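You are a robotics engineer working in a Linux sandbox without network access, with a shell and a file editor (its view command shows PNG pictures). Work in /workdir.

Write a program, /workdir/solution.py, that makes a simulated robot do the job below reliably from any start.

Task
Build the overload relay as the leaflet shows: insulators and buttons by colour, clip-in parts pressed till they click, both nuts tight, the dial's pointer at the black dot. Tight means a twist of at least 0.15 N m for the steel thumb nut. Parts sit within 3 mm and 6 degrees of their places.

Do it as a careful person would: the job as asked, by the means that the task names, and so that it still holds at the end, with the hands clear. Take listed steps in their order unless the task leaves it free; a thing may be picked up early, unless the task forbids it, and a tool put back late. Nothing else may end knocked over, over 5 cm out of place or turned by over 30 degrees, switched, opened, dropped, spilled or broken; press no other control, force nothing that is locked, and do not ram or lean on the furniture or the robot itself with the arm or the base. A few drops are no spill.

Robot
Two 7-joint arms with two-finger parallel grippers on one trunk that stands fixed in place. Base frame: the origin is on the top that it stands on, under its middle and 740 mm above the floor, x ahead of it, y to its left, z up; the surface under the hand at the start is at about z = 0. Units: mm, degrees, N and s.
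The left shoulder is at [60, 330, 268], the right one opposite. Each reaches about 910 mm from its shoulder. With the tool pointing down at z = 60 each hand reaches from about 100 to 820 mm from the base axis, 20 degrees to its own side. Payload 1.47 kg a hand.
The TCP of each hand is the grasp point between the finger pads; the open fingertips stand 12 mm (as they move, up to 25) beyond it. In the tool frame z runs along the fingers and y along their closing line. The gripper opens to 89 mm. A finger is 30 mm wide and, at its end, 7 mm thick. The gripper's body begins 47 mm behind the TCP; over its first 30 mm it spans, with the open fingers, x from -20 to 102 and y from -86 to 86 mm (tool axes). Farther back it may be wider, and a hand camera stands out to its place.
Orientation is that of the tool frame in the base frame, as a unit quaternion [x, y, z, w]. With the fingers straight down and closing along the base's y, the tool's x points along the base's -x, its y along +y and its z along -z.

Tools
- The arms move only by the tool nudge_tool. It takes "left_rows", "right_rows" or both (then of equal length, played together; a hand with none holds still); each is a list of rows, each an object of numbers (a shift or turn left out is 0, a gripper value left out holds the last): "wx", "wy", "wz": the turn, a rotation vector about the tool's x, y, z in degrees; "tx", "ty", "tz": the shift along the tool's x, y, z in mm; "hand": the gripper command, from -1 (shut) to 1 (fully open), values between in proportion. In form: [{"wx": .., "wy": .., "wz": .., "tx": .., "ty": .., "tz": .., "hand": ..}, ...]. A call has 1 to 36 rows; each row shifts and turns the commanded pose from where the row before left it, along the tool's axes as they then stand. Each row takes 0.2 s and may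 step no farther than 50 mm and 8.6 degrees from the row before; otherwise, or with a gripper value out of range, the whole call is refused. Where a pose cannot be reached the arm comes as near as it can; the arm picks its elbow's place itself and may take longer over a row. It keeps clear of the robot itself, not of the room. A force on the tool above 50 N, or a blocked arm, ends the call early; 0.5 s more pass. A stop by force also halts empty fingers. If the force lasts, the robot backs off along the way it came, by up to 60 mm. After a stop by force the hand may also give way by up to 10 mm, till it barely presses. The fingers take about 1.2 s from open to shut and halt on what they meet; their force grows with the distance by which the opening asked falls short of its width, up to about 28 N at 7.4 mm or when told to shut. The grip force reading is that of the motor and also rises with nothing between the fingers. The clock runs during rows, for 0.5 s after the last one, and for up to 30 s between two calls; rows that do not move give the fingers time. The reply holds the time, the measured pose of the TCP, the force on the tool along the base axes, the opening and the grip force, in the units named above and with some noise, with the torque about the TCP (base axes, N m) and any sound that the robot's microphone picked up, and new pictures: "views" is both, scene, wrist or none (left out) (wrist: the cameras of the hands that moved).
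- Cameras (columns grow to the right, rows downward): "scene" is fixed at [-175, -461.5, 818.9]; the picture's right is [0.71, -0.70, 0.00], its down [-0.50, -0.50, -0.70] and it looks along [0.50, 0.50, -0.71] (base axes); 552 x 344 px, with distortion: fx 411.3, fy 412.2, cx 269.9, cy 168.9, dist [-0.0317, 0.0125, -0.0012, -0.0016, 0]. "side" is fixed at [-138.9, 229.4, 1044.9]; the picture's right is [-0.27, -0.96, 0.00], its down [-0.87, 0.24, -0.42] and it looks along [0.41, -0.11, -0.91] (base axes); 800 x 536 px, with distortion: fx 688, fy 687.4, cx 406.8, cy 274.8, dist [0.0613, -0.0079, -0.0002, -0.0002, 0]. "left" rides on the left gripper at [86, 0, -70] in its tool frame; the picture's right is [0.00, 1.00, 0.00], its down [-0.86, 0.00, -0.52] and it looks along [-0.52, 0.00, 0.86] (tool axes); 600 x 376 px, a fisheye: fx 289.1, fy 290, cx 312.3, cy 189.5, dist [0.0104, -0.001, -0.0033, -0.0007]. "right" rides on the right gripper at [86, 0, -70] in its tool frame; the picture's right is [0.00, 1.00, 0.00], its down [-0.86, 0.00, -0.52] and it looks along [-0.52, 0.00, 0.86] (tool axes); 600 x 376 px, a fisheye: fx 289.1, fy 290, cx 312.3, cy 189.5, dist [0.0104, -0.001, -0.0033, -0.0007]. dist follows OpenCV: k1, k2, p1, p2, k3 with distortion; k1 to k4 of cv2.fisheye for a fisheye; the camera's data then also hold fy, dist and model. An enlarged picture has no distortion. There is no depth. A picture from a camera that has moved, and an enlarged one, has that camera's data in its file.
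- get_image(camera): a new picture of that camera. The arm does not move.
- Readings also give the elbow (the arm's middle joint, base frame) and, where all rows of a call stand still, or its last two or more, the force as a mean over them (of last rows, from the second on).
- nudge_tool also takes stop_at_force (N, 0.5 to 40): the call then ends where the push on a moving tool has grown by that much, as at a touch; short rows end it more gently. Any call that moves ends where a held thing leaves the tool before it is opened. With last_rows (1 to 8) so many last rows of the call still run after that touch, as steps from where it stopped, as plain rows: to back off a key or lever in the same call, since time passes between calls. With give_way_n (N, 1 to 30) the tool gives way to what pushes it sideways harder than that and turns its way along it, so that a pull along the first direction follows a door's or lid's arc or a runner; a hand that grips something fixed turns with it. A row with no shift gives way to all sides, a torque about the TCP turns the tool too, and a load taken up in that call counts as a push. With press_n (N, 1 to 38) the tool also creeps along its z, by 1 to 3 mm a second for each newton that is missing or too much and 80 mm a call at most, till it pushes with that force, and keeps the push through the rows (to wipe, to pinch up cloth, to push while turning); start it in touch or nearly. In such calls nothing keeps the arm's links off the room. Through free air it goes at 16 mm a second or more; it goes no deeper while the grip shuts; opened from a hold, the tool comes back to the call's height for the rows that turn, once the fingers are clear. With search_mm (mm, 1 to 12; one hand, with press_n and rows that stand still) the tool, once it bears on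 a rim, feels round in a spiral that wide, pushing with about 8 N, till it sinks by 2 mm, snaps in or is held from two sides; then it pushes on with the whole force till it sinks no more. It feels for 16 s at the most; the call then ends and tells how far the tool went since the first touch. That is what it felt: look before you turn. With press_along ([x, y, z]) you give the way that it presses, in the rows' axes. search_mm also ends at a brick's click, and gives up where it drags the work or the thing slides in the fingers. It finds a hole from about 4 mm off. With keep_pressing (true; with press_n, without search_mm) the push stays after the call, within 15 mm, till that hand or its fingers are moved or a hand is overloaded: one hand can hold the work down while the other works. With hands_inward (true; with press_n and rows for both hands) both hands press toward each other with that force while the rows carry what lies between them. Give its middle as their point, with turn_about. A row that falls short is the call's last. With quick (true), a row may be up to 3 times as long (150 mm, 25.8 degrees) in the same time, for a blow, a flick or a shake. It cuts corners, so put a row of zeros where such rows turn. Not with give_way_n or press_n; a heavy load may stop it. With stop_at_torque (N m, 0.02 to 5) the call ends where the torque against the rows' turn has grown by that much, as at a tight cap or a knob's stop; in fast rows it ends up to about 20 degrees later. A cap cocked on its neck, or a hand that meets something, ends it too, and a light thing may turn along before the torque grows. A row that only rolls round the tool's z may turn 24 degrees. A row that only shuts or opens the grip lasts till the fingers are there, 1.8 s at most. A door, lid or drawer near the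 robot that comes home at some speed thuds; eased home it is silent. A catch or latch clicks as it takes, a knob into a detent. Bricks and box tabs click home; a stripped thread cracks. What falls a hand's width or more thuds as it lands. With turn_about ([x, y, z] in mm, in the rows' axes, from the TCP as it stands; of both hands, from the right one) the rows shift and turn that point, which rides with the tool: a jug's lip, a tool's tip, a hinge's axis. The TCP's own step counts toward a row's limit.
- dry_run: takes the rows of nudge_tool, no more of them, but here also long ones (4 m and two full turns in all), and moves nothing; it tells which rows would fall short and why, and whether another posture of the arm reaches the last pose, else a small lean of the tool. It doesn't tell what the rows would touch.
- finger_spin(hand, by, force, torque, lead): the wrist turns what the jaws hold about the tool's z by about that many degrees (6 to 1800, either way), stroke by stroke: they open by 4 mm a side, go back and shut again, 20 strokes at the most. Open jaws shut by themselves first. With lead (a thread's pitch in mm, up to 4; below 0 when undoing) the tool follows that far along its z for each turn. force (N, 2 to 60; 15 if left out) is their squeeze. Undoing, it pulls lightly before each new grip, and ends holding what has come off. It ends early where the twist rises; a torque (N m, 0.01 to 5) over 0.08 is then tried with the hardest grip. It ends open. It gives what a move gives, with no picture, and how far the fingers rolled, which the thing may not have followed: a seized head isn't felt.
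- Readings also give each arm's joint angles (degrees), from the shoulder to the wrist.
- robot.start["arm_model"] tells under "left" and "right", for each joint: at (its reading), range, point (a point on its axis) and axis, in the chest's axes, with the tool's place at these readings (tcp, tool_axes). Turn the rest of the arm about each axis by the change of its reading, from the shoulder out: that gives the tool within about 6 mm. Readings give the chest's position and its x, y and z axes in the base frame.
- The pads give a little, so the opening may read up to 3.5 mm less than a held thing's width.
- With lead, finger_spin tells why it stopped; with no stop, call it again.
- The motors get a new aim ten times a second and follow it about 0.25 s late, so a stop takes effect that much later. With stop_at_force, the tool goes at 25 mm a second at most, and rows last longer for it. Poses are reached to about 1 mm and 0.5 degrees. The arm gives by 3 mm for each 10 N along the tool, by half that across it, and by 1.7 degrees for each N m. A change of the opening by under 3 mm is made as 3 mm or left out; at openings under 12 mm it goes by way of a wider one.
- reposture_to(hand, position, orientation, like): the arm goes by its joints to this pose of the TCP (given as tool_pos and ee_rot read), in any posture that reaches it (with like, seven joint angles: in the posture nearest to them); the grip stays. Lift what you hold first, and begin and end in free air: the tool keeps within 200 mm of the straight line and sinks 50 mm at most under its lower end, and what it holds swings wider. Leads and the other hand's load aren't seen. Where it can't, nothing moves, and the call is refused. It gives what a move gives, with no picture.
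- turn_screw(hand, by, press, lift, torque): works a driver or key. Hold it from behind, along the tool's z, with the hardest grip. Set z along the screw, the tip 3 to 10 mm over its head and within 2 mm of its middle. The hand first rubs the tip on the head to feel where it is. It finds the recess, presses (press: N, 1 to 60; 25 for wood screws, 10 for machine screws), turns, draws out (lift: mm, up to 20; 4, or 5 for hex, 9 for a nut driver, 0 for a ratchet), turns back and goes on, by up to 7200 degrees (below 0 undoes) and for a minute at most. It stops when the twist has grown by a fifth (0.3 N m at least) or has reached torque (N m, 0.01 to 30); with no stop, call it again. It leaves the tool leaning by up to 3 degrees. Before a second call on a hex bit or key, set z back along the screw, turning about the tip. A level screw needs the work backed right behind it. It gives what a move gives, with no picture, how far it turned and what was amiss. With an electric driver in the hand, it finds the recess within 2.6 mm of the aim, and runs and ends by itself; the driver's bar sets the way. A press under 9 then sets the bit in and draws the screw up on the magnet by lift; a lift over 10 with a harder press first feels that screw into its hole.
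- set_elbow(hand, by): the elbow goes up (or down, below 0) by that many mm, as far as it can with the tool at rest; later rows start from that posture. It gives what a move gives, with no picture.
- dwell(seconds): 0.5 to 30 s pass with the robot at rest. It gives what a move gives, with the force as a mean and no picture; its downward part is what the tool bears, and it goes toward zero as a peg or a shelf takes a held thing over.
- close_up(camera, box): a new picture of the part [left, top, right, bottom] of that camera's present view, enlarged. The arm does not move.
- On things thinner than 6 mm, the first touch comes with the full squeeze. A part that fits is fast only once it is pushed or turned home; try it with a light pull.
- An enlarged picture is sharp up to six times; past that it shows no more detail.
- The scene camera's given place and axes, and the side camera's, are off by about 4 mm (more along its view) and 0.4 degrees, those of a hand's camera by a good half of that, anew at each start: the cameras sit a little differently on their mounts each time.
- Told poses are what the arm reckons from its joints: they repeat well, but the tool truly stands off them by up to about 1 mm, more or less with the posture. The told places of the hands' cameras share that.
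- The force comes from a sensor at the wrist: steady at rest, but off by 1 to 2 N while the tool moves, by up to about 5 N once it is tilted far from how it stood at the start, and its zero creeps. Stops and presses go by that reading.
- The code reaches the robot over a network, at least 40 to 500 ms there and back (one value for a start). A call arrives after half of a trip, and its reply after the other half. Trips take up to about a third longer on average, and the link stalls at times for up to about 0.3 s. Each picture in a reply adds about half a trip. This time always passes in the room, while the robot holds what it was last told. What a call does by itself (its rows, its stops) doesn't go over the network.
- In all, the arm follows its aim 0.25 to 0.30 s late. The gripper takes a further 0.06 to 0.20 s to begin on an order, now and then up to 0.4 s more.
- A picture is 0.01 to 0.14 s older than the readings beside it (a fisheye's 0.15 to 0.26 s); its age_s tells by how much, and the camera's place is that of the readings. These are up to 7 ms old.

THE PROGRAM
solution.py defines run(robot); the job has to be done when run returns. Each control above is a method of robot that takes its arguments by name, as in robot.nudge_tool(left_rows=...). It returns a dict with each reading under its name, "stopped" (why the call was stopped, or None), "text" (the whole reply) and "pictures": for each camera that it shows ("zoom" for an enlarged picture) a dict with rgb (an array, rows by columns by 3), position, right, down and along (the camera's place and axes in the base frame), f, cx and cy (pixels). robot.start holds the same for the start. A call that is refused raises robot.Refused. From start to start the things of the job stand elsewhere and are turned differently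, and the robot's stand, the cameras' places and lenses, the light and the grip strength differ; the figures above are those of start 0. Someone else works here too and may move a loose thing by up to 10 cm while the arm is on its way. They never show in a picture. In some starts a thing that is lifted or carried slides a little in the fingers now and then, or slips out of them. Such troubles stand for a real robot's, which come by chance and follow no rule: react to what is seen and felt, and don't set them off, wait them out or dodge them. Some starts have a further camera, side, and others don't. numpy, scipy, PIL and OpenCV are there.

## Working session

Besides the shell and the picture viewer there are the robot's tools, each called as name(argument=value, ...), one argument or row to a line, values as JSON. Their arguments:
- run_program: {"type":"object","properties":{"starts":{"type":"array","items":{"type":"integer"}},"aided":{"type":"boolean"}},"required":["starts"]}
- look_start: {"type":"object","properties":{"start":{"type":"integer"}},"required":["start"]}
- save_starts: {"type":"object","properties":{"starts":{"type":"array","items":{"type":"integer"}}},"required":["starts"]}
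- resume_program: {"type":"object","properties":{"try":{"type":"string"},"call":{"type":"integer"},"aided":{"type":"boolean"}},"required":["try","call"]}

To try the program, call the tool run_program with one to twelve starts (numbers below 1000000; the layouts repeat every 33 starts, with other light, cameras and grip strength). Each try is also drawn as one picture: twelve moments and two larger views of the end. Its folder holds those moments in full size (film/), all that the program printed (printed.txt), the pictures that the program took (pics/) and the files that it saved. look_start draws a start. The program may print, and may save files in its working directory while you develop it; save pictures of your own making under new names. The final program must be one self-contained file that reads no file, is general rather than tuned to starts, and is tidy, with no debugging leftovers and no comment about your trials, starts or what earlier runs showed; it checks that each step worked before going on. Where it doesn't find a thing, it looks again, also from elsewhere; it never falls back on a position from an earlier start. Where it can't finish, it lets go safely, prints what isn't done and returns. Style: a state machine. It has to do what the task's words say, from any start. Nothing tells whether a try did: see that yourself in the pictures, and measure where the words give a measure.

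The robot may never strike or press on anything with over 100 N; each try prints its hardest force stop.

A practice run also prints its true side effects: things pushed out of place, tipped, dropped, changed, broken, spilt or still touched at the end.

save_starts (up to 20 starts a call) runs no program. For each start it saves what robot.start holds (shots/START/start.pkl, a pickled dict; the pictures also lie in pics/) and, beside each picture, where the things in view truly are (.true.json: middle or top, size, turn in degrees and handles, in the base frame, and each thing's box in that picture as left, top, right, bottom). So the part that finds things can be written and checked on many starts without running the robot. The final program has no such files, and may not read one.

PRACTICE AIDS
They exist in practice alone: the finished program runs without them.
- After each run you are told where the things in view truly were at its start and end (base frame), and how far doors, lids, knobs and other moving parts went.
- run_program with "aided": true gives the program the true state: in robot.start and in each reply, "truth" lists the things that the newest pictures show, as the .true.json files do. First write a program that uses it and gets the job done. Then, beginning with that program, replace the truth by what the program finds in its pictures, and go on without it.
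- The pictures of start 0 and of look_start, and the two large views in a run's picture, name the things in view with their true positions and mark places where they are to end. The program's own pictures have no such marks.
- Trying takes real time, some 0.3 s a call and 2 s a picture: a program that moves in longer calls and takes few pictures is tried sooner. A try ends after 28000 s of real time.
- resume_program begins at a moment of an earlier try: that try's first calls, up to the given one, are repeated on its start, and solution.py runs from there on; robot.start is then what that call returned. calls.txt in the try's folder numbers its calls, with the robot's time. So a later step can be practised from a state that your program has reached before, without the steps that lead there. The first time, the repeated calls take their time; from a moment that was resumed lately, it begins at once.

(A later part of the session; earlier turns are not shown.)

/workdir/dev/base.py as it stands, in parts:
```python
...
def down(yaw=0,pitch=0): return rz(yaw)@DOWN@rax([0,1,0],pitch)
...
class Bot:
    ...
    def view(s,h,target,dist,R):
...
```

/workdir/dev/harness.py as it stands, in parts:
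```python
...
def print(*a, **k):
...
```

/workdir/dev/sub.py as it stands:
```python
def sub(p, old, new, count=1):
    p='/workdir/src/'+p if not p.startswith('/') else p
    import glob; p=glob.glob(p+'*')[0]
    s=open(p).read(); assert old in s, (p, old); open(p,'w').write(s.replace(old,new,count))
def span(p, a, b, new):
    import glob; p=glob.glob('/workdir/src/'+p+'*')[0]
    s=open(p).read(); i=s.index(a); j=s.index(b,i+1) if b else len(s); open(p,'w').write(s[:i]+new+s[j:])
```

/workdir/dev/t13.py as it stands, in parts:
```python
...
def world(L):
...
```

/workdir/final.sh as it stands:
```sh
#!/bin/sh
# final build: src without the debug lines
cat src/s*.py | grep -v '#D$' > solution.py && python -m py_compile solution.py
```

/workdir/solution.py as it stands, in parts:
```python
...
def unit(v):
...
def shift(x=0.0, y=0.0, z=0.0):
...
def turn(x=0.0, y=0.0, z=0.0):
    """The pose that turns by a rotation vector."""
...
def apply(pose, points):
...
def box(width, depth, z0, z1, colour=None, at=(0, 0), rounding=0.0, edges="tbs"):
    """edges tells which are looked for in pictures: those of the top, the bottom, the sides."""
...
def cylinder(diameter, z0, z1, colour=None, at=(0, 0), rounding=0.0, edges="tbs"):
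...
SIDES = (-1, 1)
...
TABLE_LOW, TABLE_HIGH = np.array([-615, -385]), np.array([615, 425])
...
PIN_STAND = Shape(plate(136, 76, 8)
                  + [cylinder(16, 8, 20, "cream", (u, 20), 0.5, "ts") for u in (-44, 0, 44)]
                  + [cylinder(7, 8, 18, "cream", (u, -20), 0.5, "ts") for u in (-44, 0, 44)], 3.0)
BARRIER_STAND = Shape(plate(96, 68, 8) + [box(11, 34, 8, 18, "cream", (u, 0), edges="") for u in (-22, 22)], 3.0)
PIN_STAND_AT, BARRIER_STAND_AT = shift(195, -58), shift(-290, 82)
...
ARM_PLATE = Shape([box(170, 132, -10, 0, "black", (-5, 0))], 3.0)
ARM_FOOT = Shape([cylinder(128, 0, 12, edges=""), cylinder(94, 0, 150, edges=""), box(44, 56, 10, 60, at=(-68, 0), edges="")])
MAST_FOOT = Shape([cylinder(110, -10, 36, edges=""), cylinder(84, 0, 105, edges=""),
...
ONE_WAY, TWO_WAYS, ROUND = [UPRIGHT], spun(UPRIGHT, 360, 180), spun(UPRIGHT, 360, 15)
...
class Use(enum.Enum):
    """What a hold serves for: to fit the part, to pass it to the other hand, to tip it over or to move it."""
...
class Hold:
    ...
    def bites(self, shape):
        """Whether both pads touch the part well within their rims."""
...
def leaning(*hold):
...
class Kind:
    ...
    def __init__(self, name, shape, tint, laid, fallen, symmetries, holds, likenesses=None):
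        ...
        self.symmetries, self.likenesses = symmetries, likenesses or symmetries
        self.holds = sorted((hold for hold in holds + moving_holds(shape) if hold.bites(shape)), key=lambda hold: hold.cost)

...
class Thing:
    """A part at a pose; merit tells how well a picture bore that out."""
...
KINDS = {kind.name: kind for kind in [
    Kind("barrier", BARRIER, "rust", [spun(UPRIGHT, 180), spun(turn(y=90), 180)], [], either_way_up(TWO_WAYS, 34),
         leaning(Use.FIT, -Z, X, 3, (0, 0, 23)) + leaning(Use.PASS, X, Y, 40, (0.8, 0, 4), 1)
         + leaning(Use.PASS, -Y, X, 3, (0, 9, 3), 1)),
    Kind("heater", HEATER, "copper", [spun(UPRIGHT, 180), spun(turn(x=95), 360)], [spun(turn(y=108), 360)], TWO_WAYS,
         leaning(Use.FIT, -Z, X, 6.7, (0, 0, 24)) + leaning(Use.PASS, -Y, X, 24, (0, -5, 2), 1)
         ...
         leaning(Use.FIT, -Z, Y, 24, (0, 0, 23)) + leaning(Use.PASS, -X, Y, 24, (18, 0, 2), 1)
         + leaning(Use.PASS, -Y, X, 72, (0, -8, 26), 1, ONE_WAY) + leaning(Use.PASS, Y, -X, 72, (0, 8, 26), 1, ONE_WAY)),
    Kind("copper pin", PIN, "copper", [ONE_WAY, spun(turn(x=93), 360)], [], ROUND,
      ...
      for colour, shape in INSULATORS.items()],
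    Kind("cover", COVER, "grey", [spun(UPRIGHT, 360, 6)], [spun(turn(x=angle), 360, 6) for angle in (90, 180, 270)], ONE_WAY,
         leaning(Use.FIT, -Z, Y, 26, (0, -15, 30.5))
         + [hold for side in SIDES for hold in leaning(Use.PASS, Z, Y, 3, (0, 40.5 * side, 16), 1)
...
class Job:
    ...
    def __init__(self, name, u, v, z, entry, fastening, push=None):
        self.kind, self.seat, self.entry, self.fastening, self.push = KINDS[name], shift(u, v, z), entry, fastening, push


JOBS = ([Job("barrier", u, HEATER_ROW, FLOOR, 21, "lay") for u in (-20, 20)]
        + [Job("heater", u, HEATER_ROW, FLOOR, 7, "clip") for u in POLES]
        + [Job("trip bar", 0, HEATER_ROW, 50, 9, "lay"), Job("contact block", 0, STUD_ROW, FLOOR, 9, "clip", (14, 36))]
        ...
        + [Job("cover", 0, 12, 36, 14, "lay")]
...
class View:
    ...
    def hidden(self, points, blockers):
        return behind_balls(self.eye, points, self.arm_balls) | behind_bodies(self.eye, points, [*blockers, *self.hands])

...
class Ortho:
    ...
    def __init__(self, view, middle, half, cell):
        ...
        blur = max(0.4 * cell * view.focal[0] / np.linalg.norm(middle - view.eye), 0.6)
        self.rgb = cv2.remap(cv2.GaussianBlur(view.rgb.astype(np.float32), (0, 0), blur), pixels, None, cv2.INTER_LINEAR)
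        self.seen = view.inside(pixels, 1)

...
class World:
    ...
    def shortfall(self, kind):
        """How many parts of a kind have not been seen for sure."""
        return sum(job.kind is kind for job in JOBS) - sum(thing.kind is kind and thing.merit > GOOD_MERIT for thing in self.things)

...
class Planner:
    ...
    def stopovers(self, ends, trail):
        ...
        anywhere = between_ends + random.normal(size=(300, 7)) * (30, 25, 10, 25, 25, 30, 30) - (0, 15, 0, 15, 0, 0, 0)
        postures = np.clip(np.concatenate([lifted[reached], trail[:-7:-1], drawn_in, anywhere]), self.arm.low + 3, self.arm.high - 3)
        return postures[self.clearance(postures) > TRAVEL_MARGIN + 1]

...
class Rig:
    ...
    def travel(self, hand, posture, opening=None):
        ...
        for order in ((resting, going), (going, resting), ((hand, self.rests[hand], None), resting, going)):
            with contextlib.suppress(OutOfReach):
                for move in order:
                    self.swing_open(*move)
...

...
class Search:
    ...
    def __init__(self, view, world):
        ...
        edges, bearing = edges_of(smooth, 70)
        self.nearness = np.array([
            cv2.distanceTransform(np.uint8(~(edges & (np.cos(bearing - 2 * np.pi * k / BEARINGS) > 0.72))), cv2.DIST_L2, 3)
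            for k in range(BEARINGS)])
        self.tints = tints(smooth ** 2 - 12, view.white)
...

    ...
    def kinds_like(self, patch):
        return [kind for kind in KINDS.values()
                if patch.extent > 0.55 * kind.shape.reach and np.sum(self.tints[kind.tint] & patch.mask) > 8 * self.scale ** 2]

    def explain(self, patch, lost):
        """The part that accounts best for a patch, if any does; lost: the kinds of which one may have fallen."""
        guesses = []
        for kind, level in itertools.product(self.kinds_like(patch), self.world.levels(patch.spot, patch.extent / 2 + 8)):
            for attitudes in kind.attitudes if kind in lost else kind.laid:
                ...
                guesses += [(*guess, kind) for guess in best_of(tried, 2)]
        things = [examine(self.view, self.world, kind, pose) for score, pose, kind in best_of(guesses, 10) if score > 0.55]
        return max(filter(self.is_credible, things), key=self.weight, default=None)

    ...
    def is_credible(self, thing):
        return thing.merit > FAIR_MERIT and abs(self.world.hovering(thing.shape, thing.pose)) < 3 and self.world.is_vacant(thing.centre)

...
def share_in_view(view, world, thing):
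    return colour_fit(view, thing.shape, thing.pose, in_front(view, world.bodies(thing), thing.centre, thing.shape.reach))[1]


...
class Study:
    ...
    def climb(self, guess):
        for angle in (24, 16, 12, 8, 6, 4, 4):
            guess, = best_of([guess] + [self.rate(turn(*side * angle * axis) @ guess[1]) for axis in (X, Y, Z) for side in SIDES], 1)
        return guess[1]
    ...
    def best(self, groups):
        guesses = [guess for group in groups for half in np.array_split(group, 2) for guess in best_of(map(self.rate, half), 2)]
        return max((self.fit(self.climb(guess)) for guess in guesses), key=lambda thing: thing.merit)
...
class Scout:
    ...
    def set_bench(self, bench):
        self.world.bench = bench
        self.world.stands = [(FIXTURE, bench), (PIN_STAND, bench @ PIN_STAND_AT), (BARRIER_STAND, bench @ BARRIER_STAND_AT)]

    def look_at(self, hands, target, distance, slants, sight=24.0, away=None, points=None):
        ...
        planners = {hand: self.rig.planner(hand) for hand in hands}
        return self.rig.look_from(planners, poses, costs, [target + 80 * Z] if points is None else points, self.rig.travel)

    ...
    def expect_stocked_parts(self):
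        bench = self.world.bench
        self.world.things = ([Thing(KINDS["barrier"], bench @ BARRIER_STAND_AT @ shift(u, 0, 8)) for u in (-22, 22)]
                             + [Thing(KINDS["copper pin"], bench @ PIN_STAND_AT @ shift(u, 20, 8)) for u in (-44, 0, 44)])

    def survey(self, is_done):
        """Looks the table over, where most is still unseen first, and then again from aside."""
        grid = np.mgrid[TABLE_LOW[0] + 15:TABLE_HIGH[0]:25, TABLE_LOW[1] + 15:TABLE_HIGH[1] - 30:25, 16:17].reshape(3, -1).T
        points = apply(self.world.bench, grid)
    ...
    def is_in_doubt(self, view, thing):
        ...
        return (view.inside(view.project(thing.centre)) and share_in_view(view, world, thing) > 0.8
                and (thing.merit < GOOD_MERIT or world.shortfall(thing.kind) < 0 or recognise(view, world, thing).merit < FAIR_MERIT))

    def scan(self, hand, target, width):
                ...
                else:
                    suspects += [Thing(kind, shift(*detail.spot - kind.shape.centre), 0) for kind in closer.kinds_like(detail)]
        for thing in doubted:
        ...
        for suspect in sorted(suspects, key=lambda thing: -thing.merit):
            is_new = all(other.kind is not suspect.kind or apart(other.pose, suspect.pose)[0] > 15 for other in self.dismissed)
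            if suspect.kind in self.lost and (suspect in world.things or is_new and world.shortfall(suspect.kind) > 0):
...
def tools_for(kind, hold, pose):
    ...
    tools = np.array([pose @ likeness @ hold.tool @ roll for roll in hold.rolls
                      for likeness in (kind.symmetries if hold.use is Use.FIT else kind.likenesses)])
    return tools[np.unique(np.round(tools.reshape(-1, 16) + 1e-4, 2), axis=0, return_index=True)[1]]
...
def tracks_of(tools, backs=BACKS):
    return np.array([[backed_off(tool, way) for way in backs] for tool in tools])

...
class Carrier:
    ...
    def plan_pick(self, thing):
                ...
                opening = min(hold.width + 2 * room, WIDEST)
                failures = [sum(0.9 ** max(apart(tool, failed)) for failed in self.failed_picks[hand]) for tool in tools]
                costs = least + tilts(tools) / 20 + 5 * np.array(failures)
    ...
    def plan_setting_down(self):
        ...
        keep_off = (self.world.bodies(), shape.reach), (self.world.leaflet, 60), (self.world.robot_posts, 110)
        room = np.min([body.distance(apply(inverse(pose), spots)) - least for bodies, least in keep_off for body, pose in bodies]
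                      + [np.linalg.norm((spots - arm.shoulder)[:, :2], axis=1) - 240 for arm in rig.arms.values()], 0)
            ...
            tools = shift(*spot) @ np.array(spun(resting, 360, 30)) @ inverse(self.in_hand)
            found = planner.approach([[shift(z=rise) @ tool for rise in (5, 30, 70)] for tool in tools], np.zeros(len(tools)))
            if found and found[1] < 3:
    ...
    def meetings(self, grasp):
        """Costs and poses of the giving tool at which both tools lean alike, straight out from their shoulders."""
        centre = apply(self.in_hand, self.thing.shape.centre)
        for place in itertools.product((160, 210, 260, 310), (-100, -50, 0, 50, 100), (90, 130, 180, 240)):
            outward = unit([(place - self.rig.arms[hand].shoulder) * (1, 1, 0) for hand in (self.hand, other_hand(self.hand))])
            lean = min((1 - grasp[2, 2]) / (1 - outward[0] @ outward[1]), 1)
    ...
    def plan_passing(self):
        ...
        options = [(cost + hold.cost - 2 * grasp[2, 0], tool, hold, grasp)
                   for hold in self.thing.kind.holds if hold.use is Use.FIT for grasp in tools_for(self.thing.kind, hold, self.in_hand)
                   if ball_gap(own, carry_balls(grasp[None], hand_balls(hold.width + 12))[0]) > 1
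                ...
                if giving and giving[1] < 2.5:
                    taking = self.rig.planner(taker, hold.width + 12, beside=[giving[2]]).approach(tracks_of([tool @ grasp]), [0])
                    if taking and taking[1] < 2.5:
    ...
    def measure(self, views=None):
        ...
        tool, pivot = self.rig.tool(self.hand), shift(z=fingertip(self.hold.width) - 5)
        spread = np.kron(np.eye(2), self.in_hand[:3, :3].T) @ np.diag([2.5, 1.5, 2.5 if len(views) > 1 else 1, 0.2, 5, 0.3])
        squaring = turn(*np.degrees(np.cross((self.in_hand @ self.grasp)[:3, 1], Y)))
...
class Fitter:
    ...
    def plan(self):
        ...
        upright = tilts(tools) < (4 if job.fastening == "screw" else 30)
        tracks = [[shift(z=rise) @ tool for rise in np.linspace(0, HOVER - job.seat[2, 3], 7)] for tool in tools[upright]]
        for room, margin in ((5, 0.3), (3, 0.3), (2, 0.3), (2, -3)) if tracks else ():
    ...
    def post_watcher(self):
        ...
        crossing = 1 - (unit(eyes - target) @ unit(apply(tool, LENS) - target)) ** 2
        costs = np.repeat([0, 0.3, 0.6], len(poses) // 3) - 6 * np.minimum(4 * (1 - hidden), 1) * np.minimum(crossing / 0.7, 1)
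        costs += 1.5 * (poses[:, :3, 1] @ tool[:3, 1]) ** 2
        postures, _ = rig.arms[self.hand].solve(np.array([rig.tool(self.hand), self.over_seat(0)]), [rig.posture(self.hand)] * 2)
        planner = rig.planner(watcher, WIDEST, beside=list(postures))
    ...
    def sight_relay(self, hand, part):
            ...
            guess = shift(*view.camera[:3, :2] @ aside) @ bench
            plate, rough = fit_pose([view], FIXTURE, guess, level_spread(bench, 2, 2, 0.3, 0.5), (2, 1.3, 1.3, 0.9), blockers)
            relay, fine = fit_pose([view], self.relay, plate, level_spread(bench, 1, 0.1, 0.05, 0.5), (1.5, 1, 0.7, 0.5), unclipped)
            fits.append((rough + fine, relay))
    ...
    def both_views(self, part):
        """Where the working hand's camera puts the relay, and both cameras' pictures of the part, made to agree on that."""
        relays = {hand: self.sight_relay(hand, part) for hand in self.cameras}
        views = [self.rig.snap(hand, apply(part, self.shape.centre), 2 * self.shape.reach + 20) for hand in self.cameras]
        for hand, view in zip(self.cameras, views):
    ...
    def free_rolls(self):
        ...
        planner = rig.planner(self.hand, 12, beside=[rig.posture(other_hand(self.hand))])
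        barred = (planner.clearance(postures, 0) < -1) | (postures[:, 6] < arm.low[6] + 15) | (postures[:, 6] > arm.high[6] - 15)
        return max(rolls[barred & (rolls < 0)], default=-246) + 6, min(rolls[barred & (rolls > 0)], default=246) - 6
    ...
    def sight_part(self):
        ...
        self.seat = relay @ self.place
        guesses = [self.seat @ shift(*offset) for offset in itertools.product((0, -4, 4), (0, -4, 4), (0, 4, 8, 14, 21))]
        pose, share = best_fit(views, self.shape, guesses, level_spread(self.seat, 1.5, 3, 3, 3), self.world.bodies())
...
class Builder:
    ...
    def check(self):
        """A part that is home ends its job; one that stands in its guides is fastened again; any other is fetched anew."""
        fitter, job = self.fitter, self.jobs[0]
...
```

```bash
cd /workdir; cp solution.py /tmp/before_wrap.py; cat > /tmp/wrap.py <<'EOF'
import glob
def sub(f, old, new):
    p, = glob.glob(f"src/{f}*.py")
    s = open(p).read()
    assert s.count(old) == 1, (f, old, s.count(old))
    open(p, "w").write(s.replace(old, new))
def brk(f, left, right, indent):
    sub(f, left + " " + right, left + "\n" + " " * indent + right)

brk("s3_models", 'cylinder(94, 0, 150, edges=""),', 'box(44, 56', 18)
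brk("s3_parts", 'if hold.bites(shape)),', 'key=lambda hold', 28)
brk("s3_parts", '(0, -8, 26), 1, ONE_WAY)', '+ leaning(Use.PASS, Y, -X, 72', 9)
sub("s3_parts", '''for angle in (90, 180, 270)], ONE_WAY,
         leaning(''', '''for angle in (90, 180, 270)],
         ONE_WAY, leaning(''')
sub("s3_parts", '''self.kind, self.seat, self.entry, self.fastening, self.push = KINDS[name], shift(u, v, z), entry, fastening, push''',
 '''self.kind, self.seat = KINDS[name], shift(u, v, z)
        self.entry, self.fastening, self.push = entry, fastening, push''')
sub("s4", '''return behind_balls(self.eye, points, self.arm_balls) | behind_bodies(self.eye, points, [*blockers, *self.hands])''',
 '''return (behind_balls(self.eye, points, self.arm_balls)
                | behind_bodies(self.eye, points, [*blockers, *self.hands]))''')
sub("s5", '''self.rgb = cv2.remap(cv2.GaussianBlur(view.rgb.astype(np.float32), (0, 0), blur), pixels, None, cv2.INTER_LINEAR)''',
 '''smooth = cv2.GaussianBlur(view.rgb.astype(np.float32), (0, 0), blur)
        self.rgb = cv2.remap(smooth, pixels, None, cv2.INTER_LINEAR)''')
sub("s7", '''return sum(job.kind is kind for job in JOBS) - sum(thing.kind is kind and thing.merit > GOOD_MERIT for thing in self.things)''',
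 '''seen = sum(thing.kind is kind and thing.merit > GOOD_MERIT for thing in self.things)
        return sum(job.kind is kind for job in JOBS) - seen''')
sub("s7", '''postures = np.clip(np.concatenate([lifted[reached], trail[:-7:-1], drawn_in, anywhere]), self.arm.low + 3, self.arm.high - 3)''',
 '''postures = np.concatenate([lifted[reached], trail[:-7:-1], drawn_in, anywhere])
        postures = np.clip(postures, self.arm.low + 3, self.arm.high - 3)''')
sub("s9", '''self.nearness = np.array([
            cv2.distanceTransform(np.uint8(~(edges & (np.cos(bearing - 2 * np.pi * k / BEARINGS) > 0.72))), cv2.DIST_L2, 3)
            for k in range(BEARINGS)])''',
 '''by_bearing = [edges & (np.cos(bearing - 2 * np.pi * k / BEARINGS) > 0.72) for k in range(BEARINGS)]
        self.nearness = np.array([cv2.distanceTransform(np.uint8(~some), cv2.DIST_L2, 3) for some in by_bearing])''')
sub("s9", '''return [kind for kind in KINDS.values()
                if patch.extent > 0.55 * kind.shape.reach and np.sum(''', '''return [kind for kind in KINDS.values() if patch.extent > 0.55 * kind.shape.reach
                and np.sum(''')
sub("s9", '''guesses = []
        for kind, level in itertools.product(self.kinds_like(patch), self.world.levels(patch.spot, patch.extent / 2 + 8)):''',
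 '''guesses, levels = [], self.world.levels(patch.spot, patch.extent / 2 + 8)
        for kind, level in itertools.product(self.kinds_like(patch), levels):''')
brk("s9", 'things = [examine(self.view, self.world, kind, pose)', 'for score, pose, kind', 18)
sub("s9", '''return thing.merit > FAIR_MERIT and abs(self.world.hovering(thing.shape, thing.pose)) < 3 and self.world.is_vacant(thing.centre)''',
 '''return (thing.merit > FAIR_MERIT and abs(self.world.hovering(thing.shape, thing.pose)) < 3
                and self.world.is_vacant(thing.centre))''')
sub("s9", '''return colour_fit(view, thing.shape, thing.pose, in_front(view, world.bodies(thing), thing.centre, thing.shape.reach))[1]''',
 '''blockers = in_front(view, world.bodies(thing), thing.centre, thing.shape.reach)
    return colour_fit(view, thing.shape, thing.pose, blockers)[1]''')
sub("s9", '''guess, = best_of([guess] + [self.rate(turn(*side * angle * axis) @ guess[1]) for axis in (X, Y, Z) for side in SIDES], 1)''',
 '''turned = [self.rate(turn(*side * angle * axis) @ guess[1]) for axis in (X, Y, Z) for side in SIDES]
            guess, = best_of([guess] + turned, 1)''')
sub("s9", '''guesses = [guess for group in groups for half in np.array_split(group, 2) for guess in best_of(map(self.rate, half), 2)]''',
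 '''halves = [half for group in groups for half in np.array_split(group, 2)]
        guesses = [guess for half in halves for guess in best_of(map(self.rate, half), 2)]''')
brk("sa", '(PIN_STAND, bench @ PIN_STAND_AT),', '(BARRIER_STAND, bench', 29)
sub("sa", '''return self.rig.look_from(planners, poses, costs, [target + 80 * Z] if points is None else points, self.rig.travel)''',
 '''points = [target + 80 * Z] if points is None else points
        return self.rig.look_from(planners, poses, costs, points, self.rig.travel)''')
sub("sa", '''self.world.things = ([Thing(KINDS["barrier"], bench @ BARRIER_STAND_AT @ shift(u, 0, 8)) for u in (-22, 22)]
                             + [Thing(KINDS["copper pin"], bench @ PIN_STAND_AT @ shift(u, 20, 8)) for u in (-44, 0, 44)])''',
 '''barriers = [Thing(KINDS["barrier"], bench @ BARRIER_STAND_AT @ shift(u, 0, 8)) for u in (-22, 22)]
        pins = [Thing(KINDS["copper pin"], bench @ PIN_STAND_AT @ shift(u, 20, 8)) for u in (-44, 0, 44)]
        self.world.things = barriers + pins''')
sub("sa", '''grid = np.mgrid[TABLE_LOW[0] + 15:TABLE_HIGH[0]:25, TABLE_LOW[1] + 15:TABLE_HIGH[1] - 30:25, 16:17].reshape(3, -1).T''',
 '''low, high = TABLE_LOW + 15, TABLE_HIGH - (0, 30)
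        grid = np.mgrid[low[0]:high[0]:25, low[1]:high[1]:25, 16:17].reshape(3, -1).T''')
brk("sa", 'world.shortfall(thing.kind) < 0', 'or recognise(view', 21)
brk("sa", 'kind.shape.centre), 0)', 'for kind in closer.kinds_like', 33)
brk("sa", 'suspect.pose)[0] > 15', 'for other in self.dismissed', 25)
sub("sa", '''            with contextlib.suppress(OutOfReach):
                hands = [self.look_at(hands, place, 200 + reach, (35, 25, 45), away=turn(z=bearing)[:3, 0], points=points)]''',
 '''            away = turn(z=bearing)[:3, 0]
            with contextlib.suppress(OutOfReach):
                hands = [self.look_at(hands, place, 200 + reach, (35, 25, 45), away=away, points=points)]''')
brk("sb", 'for failed in self.failed_picks[hand])', 'for tool in tools]', 28)
brk("sb", 'spots)) - least', 'for bodies, least in keep_off', 23)
sub("sb", '''found = planner.approach([[shift(z=rise) @ tool for rise in (5, 30, 70)] for tool in tools], np.zeros(len(tools)))''',
 '''tracks = [[shift(z=rise) @ tool for rise in (5, 30, 70)] for tool in tools]
            found = planner.approach(tracks, np.zeros(len(tools)))''')
sub("sb", '''        centre = apply(self.in_hand, self.thing.shape.centre)
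        for place''', '''        centre = apply(self.in_hand, self.thing.shape.centre)
        shoulders = [self.rig.arms[hand].shoulder for hand in (self.hand, other_hand(self.hand))]
        for place''')
sub("sb", '''unit([(place - self.rig.arms[hand].shoulder) * (1, 1, 0) for hand in (self.hand, other_hand(self.hand))])''',
 '''unit([(place - shoulder) * (1, 1, 0) for shoulder in shoulders])''')
brk("sb", 'if hold.use is Use.FIT', 'for grasp in tools_for(self.thing.kind', 19)
sub("sb", '''taking = self.rig.planner(taker, hold.width + 12, beside=[giving[2]]).approach(tracks_of([tool @ grasp]), [0])''',
 '''beside_giver = self.rig.planner(taker, hold.width + 12, beside=[giving[2]])
                    taking = beside_giver.approach(tracks_of([tool @ grasp]), [0])''')
sub("sb", '''spread = np.kron(np.eye(2), self.in_hand[:3, :3].T) @ np.diag([2.5, 1.5, 2.5 if len(views) > 1 else 1, 0.2, 5, 0.3])''',
 '''play = np.diag([2.5, 1.5, 2.5 if len(views) > 1 else 1, 0.2, 5, 0.3])
        spread = np.kron(np.eye(2), self.in_hand[:3, :3].T) @ play''')
sub("sc", '''tracks = [[shift(z=rise) @ tool for rise in np.linspace(0, HOVER - job.seat[2, 3], 7)] for tool in tools[upright]]''',
 '''rises = np.linspace(0, HOVER - job.seat[2, 3], 7)
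        tracks = [[shift(z=rise) @ tool for rise in rises] for tool in tools[upright]]''')
sub("sc", '''costs = np.repeat([0, 0.3, 0.6], len(poses) // 3) - 6 * np.minimum(4 * (1 - hidden), 1) * np.minimum(crossing / 0.7, 1)
        costs += 1.5 * (poses[:, :3, 1] @ tool[:3, 1]) ** 2
        postures, _ = rig.arms[self.hand].solve(np.array([rig.tool(self.hand), self.over_seat(0)]), [rig.posture(self.hand)] * 2)''',
 '''worth = np.minimum(4 * (1 - hidden), 1) * np.minimum(crossing / 0.7, 1)
        costs = np.repeat([0, 0.3, 0.6], len(poses) // 3) - 6 * worth + 1.5 * (poses[:, :3, 1] @ tool[:3, 1]) ** 2
        ends = np.array([rig.tool(self.hand), self.over_seat(0)])
        postures, _ = rig.arms[self.hand].solve(ends, [rig.posture(self.hand)] * 2)''')
brk("sc", 'level_spread(bench, 2, 2, 0.3, 0.5),', '(2, 1.3, 1.3, 0.9)', 36)
brk("sc", 'level_spread(bench, 1, 0.1, 0.05, 0.5),', '(1.5, 1, 0.7, 0.5)', 35)
sub("sc", '''"""Where the working hand's camera puts the relay, and both cameras' pictures of the part, made to agree on that."""''',
 '''"""The relay's pose by the working hand's camera, and both cameras' pictures of the part, made to agree."""''')
sub("sc", '''views = [self.rig.snap(hand, apply(part, self.shape.centre), 2 * self.shape.reach + 20) for hand in self.cameras]''',
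 '''centre = apply(part, self.shape.centre)
        views = [self.rig.snap(hand, centre, 2 * self.shape.reach + 20) for hand in self.cameras]''')
sub("sc", '''barred = (planner.clearance(postures, 0) < -1) | (postures[:, 6] < arm.low[6] + 15) | (postures[:, 6] > arm.high[6] - 15)''',
 '''at_limit = (postures[:, 6] < arm.low[6] + 15) | (postures[:, 6] > arm.high[6] - 15)
        barred = at_limit | (planner.clearance(postures, 0) < -1)''')
sub("sc", '''guesses = [self.seat @ shift(*offset) for offset in itertools.product((0, -4, 4), (0, -4, 4), (0, 4, 8, 14, 21))]''',
 '''offsets = itertools.product((0, -4, 4), (0, -4, 4), (0, 4, 8, 14, 21))
        guesses = [self.seat @ shift(*offset) for offset in offsets]''')
sub("sd", '''"""A part that is home ends its job; one that stands in its guides is fastened again; any other is fetched anew."""''',
 '''"""A part that is home ends its job; one in its guides is fastened again; any other is fetched anew."""''')
EOF
python /tmp/wrap.py && sh final.sh && awk 'length>120 {print FNR": "$0}' solution.py; wc solution.py; python - <<'EOF'
import ast,re,collections
s=open('/workdir/solution.py').read(); t=ast.parse(s)
names=set()
for n in ast.walk(t):
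    if isinstance(n,(ast.FunctionDef,ast.ClassDef)): names.add(n.name)
    if isinstance(n,ast.Name) and isinstance(n.ctx,ast.Store): names.add(n.id)
    if isinstance(n,ast.Attribute) and isinstance(n.ctx,ast.Store): names.add(n.attr)
    if isinstance(n,ast.arg): names.add(n.arg)
loads=collections.Counter()
for n in ast.walk(t):
    if isinstance(n,ast.Name) and isinstance(n.ctx,ast.Load): loads[n.id]+=1
    if isinstance(n,ast.Attribute) and isinstance(n.ctx,ast.Load): loads[n.attr]+=1
print([n for n in names if not loads[n]])
# unused locals per function
for f in ast.walk(t):
    if isinstance(f,ast.FunctionDef):
        st={n.id for n in ast.walk(f) if isinstance(n,ast.Name) and isinstance(n.ctx,ast.Store)}|{a.arg for a in f.args.args}
        ld={n.id for n in ast.walk(f) if isinstance(n,ast.Name) and isinstance(n.ctx,ast.Load)}
        if st-ld-{'_','self'}: print(f.name, st-ld-{'_','self'})
print(re.findall(r'.*print\(.*',s)); print(len(re.findall(r'\n\n\n\n',s)), re.findall(r'\n\n\n +def.*',s))
EOF
cat dev/harness.py dev/e6.py
```

```text
2162:         self.rig.play(self.hand, [{}] * 8, press_n=force, press_along=(-self.rig.tool(self.hand)[2, :3]).tolist(), **options)
  2474  15044 129121 solution.py
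['recover', '_', 'regrip', 'check', 'aim', 'choose', '__init__', 'look_round', 'finish']
['                print(f"{state.name}: {trouble}")', '        print("Not done: " + ", ".join(job.kind.name for job in self.jobs) if self.jobs else "The relay is built.")']
0 []


# ---- development harness
import pickle as _pickle, time as _time, traceback as _tb, sys as _sys
np.set_printoptions(suppress=True, linewidth=170)
_LOG = {"calls": [], "views": []}
class _Recorder:
    def __init__(self, robot):
        self._robot = robot; self.start = robot.start; self.Refused = robot.Refused
    def __getattr__(self, name):
        def method(**k):
            t = _time.time()
            self._n = self.__dict__.get("_n", 0) + 1
            if self._n > 2400: raise SystemError("call cap")
            try: r = getattr(self._robot, name)(**k)
            except self.Refused as e:
                print("REFUSED", name, e, np.round(k.get("like", 0))); _LOG.setdefault("refused", []).append((len(_LOG["calls"]), name, k)); raise
            _LOG["calls"].append((name, k, {a: b for a, b in r.items() if a != "pictures"}, _time.time() - t))
            if "zoom" in r.get("pictures", {}):
                _LOG["pic"] = {a: b for a, b in r["pictures"]["zoom"].items() if a != "rgb"}
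            return r
        return method
_snap = Rig.snap
def _logged_snap(self, hand, *a, **k):
    v = _snap(self, hand, *a, **k)
    _LOG["views"].append(dict(call=len(_LOG["calls"]), pic=_LOG["pic"], hand=hand, tool=v.tool, gap=self.gap(hand), mount=self.mounts[hand].copy(),
                              balls=v.arm_balls, white=v.white, by=_sys._getframe(1).f_code.co_name, bench=self.world.bench,
                              things=[(t.name, t.pose) for t in self.world.things]))
    v.meta = _LOG["views"][-1]; v.meta["hands"] = [(self.gap(h), self.tool(h)) for h in HANDS]
    _LOG["leaflet"] = [p for _, p in self.world.leaflet]; _LOG["bench"] = self.world.bench; _LOG["mounts"] = self.mounts
    return v
Rig.snap = _logged_snap
_fit_pose = fit_pose
def fit_pose(views, shape, pose, *a, **k):
    r = _fit_pose(views, shape, pose, *a, **k)
    name = next((k.name for k in KINDS.values() if k.shape is shape), "fixture")
    for v in views:
        v.meta.setdefault("fits", []).append((name, r[0], pose, r[1])); v.meta["camera"] = v.camera
    return r
def checkpoint(rig, tag):
    W = rig.world
    _LOG.setdefault("points", {})[len(_LOG["calls"])] = _pickle.dumps(dict(tag=tag, start=_LOG["start"], mounts=rig.mounts, whites=rig.whites, rests=rig.rests, bench=W.bench,
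        leaflet=[p for _, p in W.leaflet], things=[(t.name, t.pose, t.merit, t.is_fitted) for t in W.things]))
    print("CHECKPOINT", tag)
def restore(rig, scout):
    S = _STATE; W = rig.world
    rig.mounts, rig.whites, rig.rests = S["mounts"], S["whites"], S["rests"]; scout.set_bench(S["bench"]); W.leaflet = [(LEAFLET, p) for p in S["leaflet"]]
    for n, p, m, f in S["things"]:
        W.things.append(Thing(KINDS[n], p, m)); W.things[-1].is_fitted = f
    rig.pause()
    return S["tag"]
_STATE = None
_print = print
def print(*a, **k):
    if str(a[0]).startswith(("Not done", "The relay")): _print(str(a[0])[:60])
    with open("log.txt", "a") as f: _print("[%d]" % len(_LOG["calls"]), *a, **k, file=f)
def say(*a):
    print(*a); _print("[%d]" % len(_LOG["calls"]), *a)
_run = run
def run(robot):
    t = _time.time(); c = _time.process_time()
    rec = _Recorder(robot)
    if _STATE:
        _LOG["start"] = _STATE["start"]; _LOG["calls"] += [("old", {}, {}, 0)] * _STATE["call"]
        rec.start = dict(_LOG["start"], pictures={h: dict(p, rgb=np.zeros((376, 600, 3), np.uint8)) for h, p in _LOG["start"]["pictures"].items()})
    else:
        _LOG["start"] = dict(robot.start, truth=None, text=None, pictures={h: dict(robot.start["pictures"][h], rgb=None) for h in HANDS})
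    try:
        _run(rec)
    except Exception:
        print(_tb.format_exc()); _print(_tb.format_exc()[-300:])
    finally:
        _pickle.dump(_LOG, open("log.pkl", "wb"))
        print("real %.0f s, cpu %.0f s, calls %d, pictures %d" % (_time.time() - t, _time.process_time() - c, len(_LOG["calls"]), len(_LOG["views"])))


def run(robot):
    B = Builder(robot)
    if not _STATE: return B.run()
    first = restore(B.rig, B.scout)
    B.jobs = B.jobs[first:]; B.is_oriented = True
    if _STATE.get("count"):
        choose = B.choose
        B.choose = lambda: State.DONE if len(JOBS) - len(B.jobs) >= first + _STATE["count"] else choose()
    B.run(State.CHOOSE)
```

```bash
cd /workdir; PYTHONPATH=dev python - <<'EOF'
from sub import *
sub('sc', '''        self.rig.play(self.hand, [{}] * 8, press_n=force, press_along=(-self.rig.tool(self.hand)[2, :3]).tolist(), **options)
''', '''        down = -self.rig.tool(self.hand)[2, :3]
        self.rig.play(self.hand, [{}] * 8, press_n=force, press_along=down.tolist(), **options)
''')
EOF
sh final.sh; awk 'length>120' solution.py | wc -l; grep -n -i -E "debug|checkpoint|truth|open\(|trial|start [0-9]" solution.py; cp -r src backup/src_048; cp solution.py backup/final_048.py; cat dev/ends.py
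python - <<'EOF'
import random
random.seed(20270104)
ks=list(range(33)); random.shuffle(ks)
s=[33*random.randrange(10,30000)+k for k in ks]
print(s[:11], s[11:22], s[22:], sep="\n"); print(ks)
EOF
```

```text
0
1283:                    self.swing_open(*move)
1287:    def swing_open(self, hand, posture, opening):
2002:        self.rig.swing_open(taker, taking, hold.width + 12)
2301:        self.rig.swing_open(self.hand, self.hover, self.carrier.hold.width + 2 * self.room)
from vt import *
import sys
ims=[]
for d in sorted(glob.glob('/workdir/runs/%s_*'%sys.argv[1])):
    fs=sorted(glob.glob(d+'/pics/*_zoom.png'),key=lambda f:int(os.path.basename(f).split('_')[0]))
    im=cv2.imread(fs[int(sys.argv[2])])[...,::-1].copy(); cv2.putText(im,d.split('start')[-1],(5,40),0,1.4,(255,255,0),3); ims.append(im)
sheet(ims,'/tmp/a.png',4,400)
[925625, 749692, 592730, 111257, 962087, 34732, 608705, 513555, 576638, 727671, 541853]
[533082, 828367, 661594, 652504, 799048, 956923, 655869, 669420, 276778, 388574, 468999]
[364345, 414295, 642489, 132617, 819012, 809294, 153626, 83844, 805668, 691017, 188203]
[8, 31, 17, 14, 5, 16, 20, 9, 29, 21, 26, 0, 1, 10, 28, 19, 22, 27, 15, 7, 32, 3, 25, 13, 12, 23, 18, 2, 11, 24, 6, 30, 4]
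```

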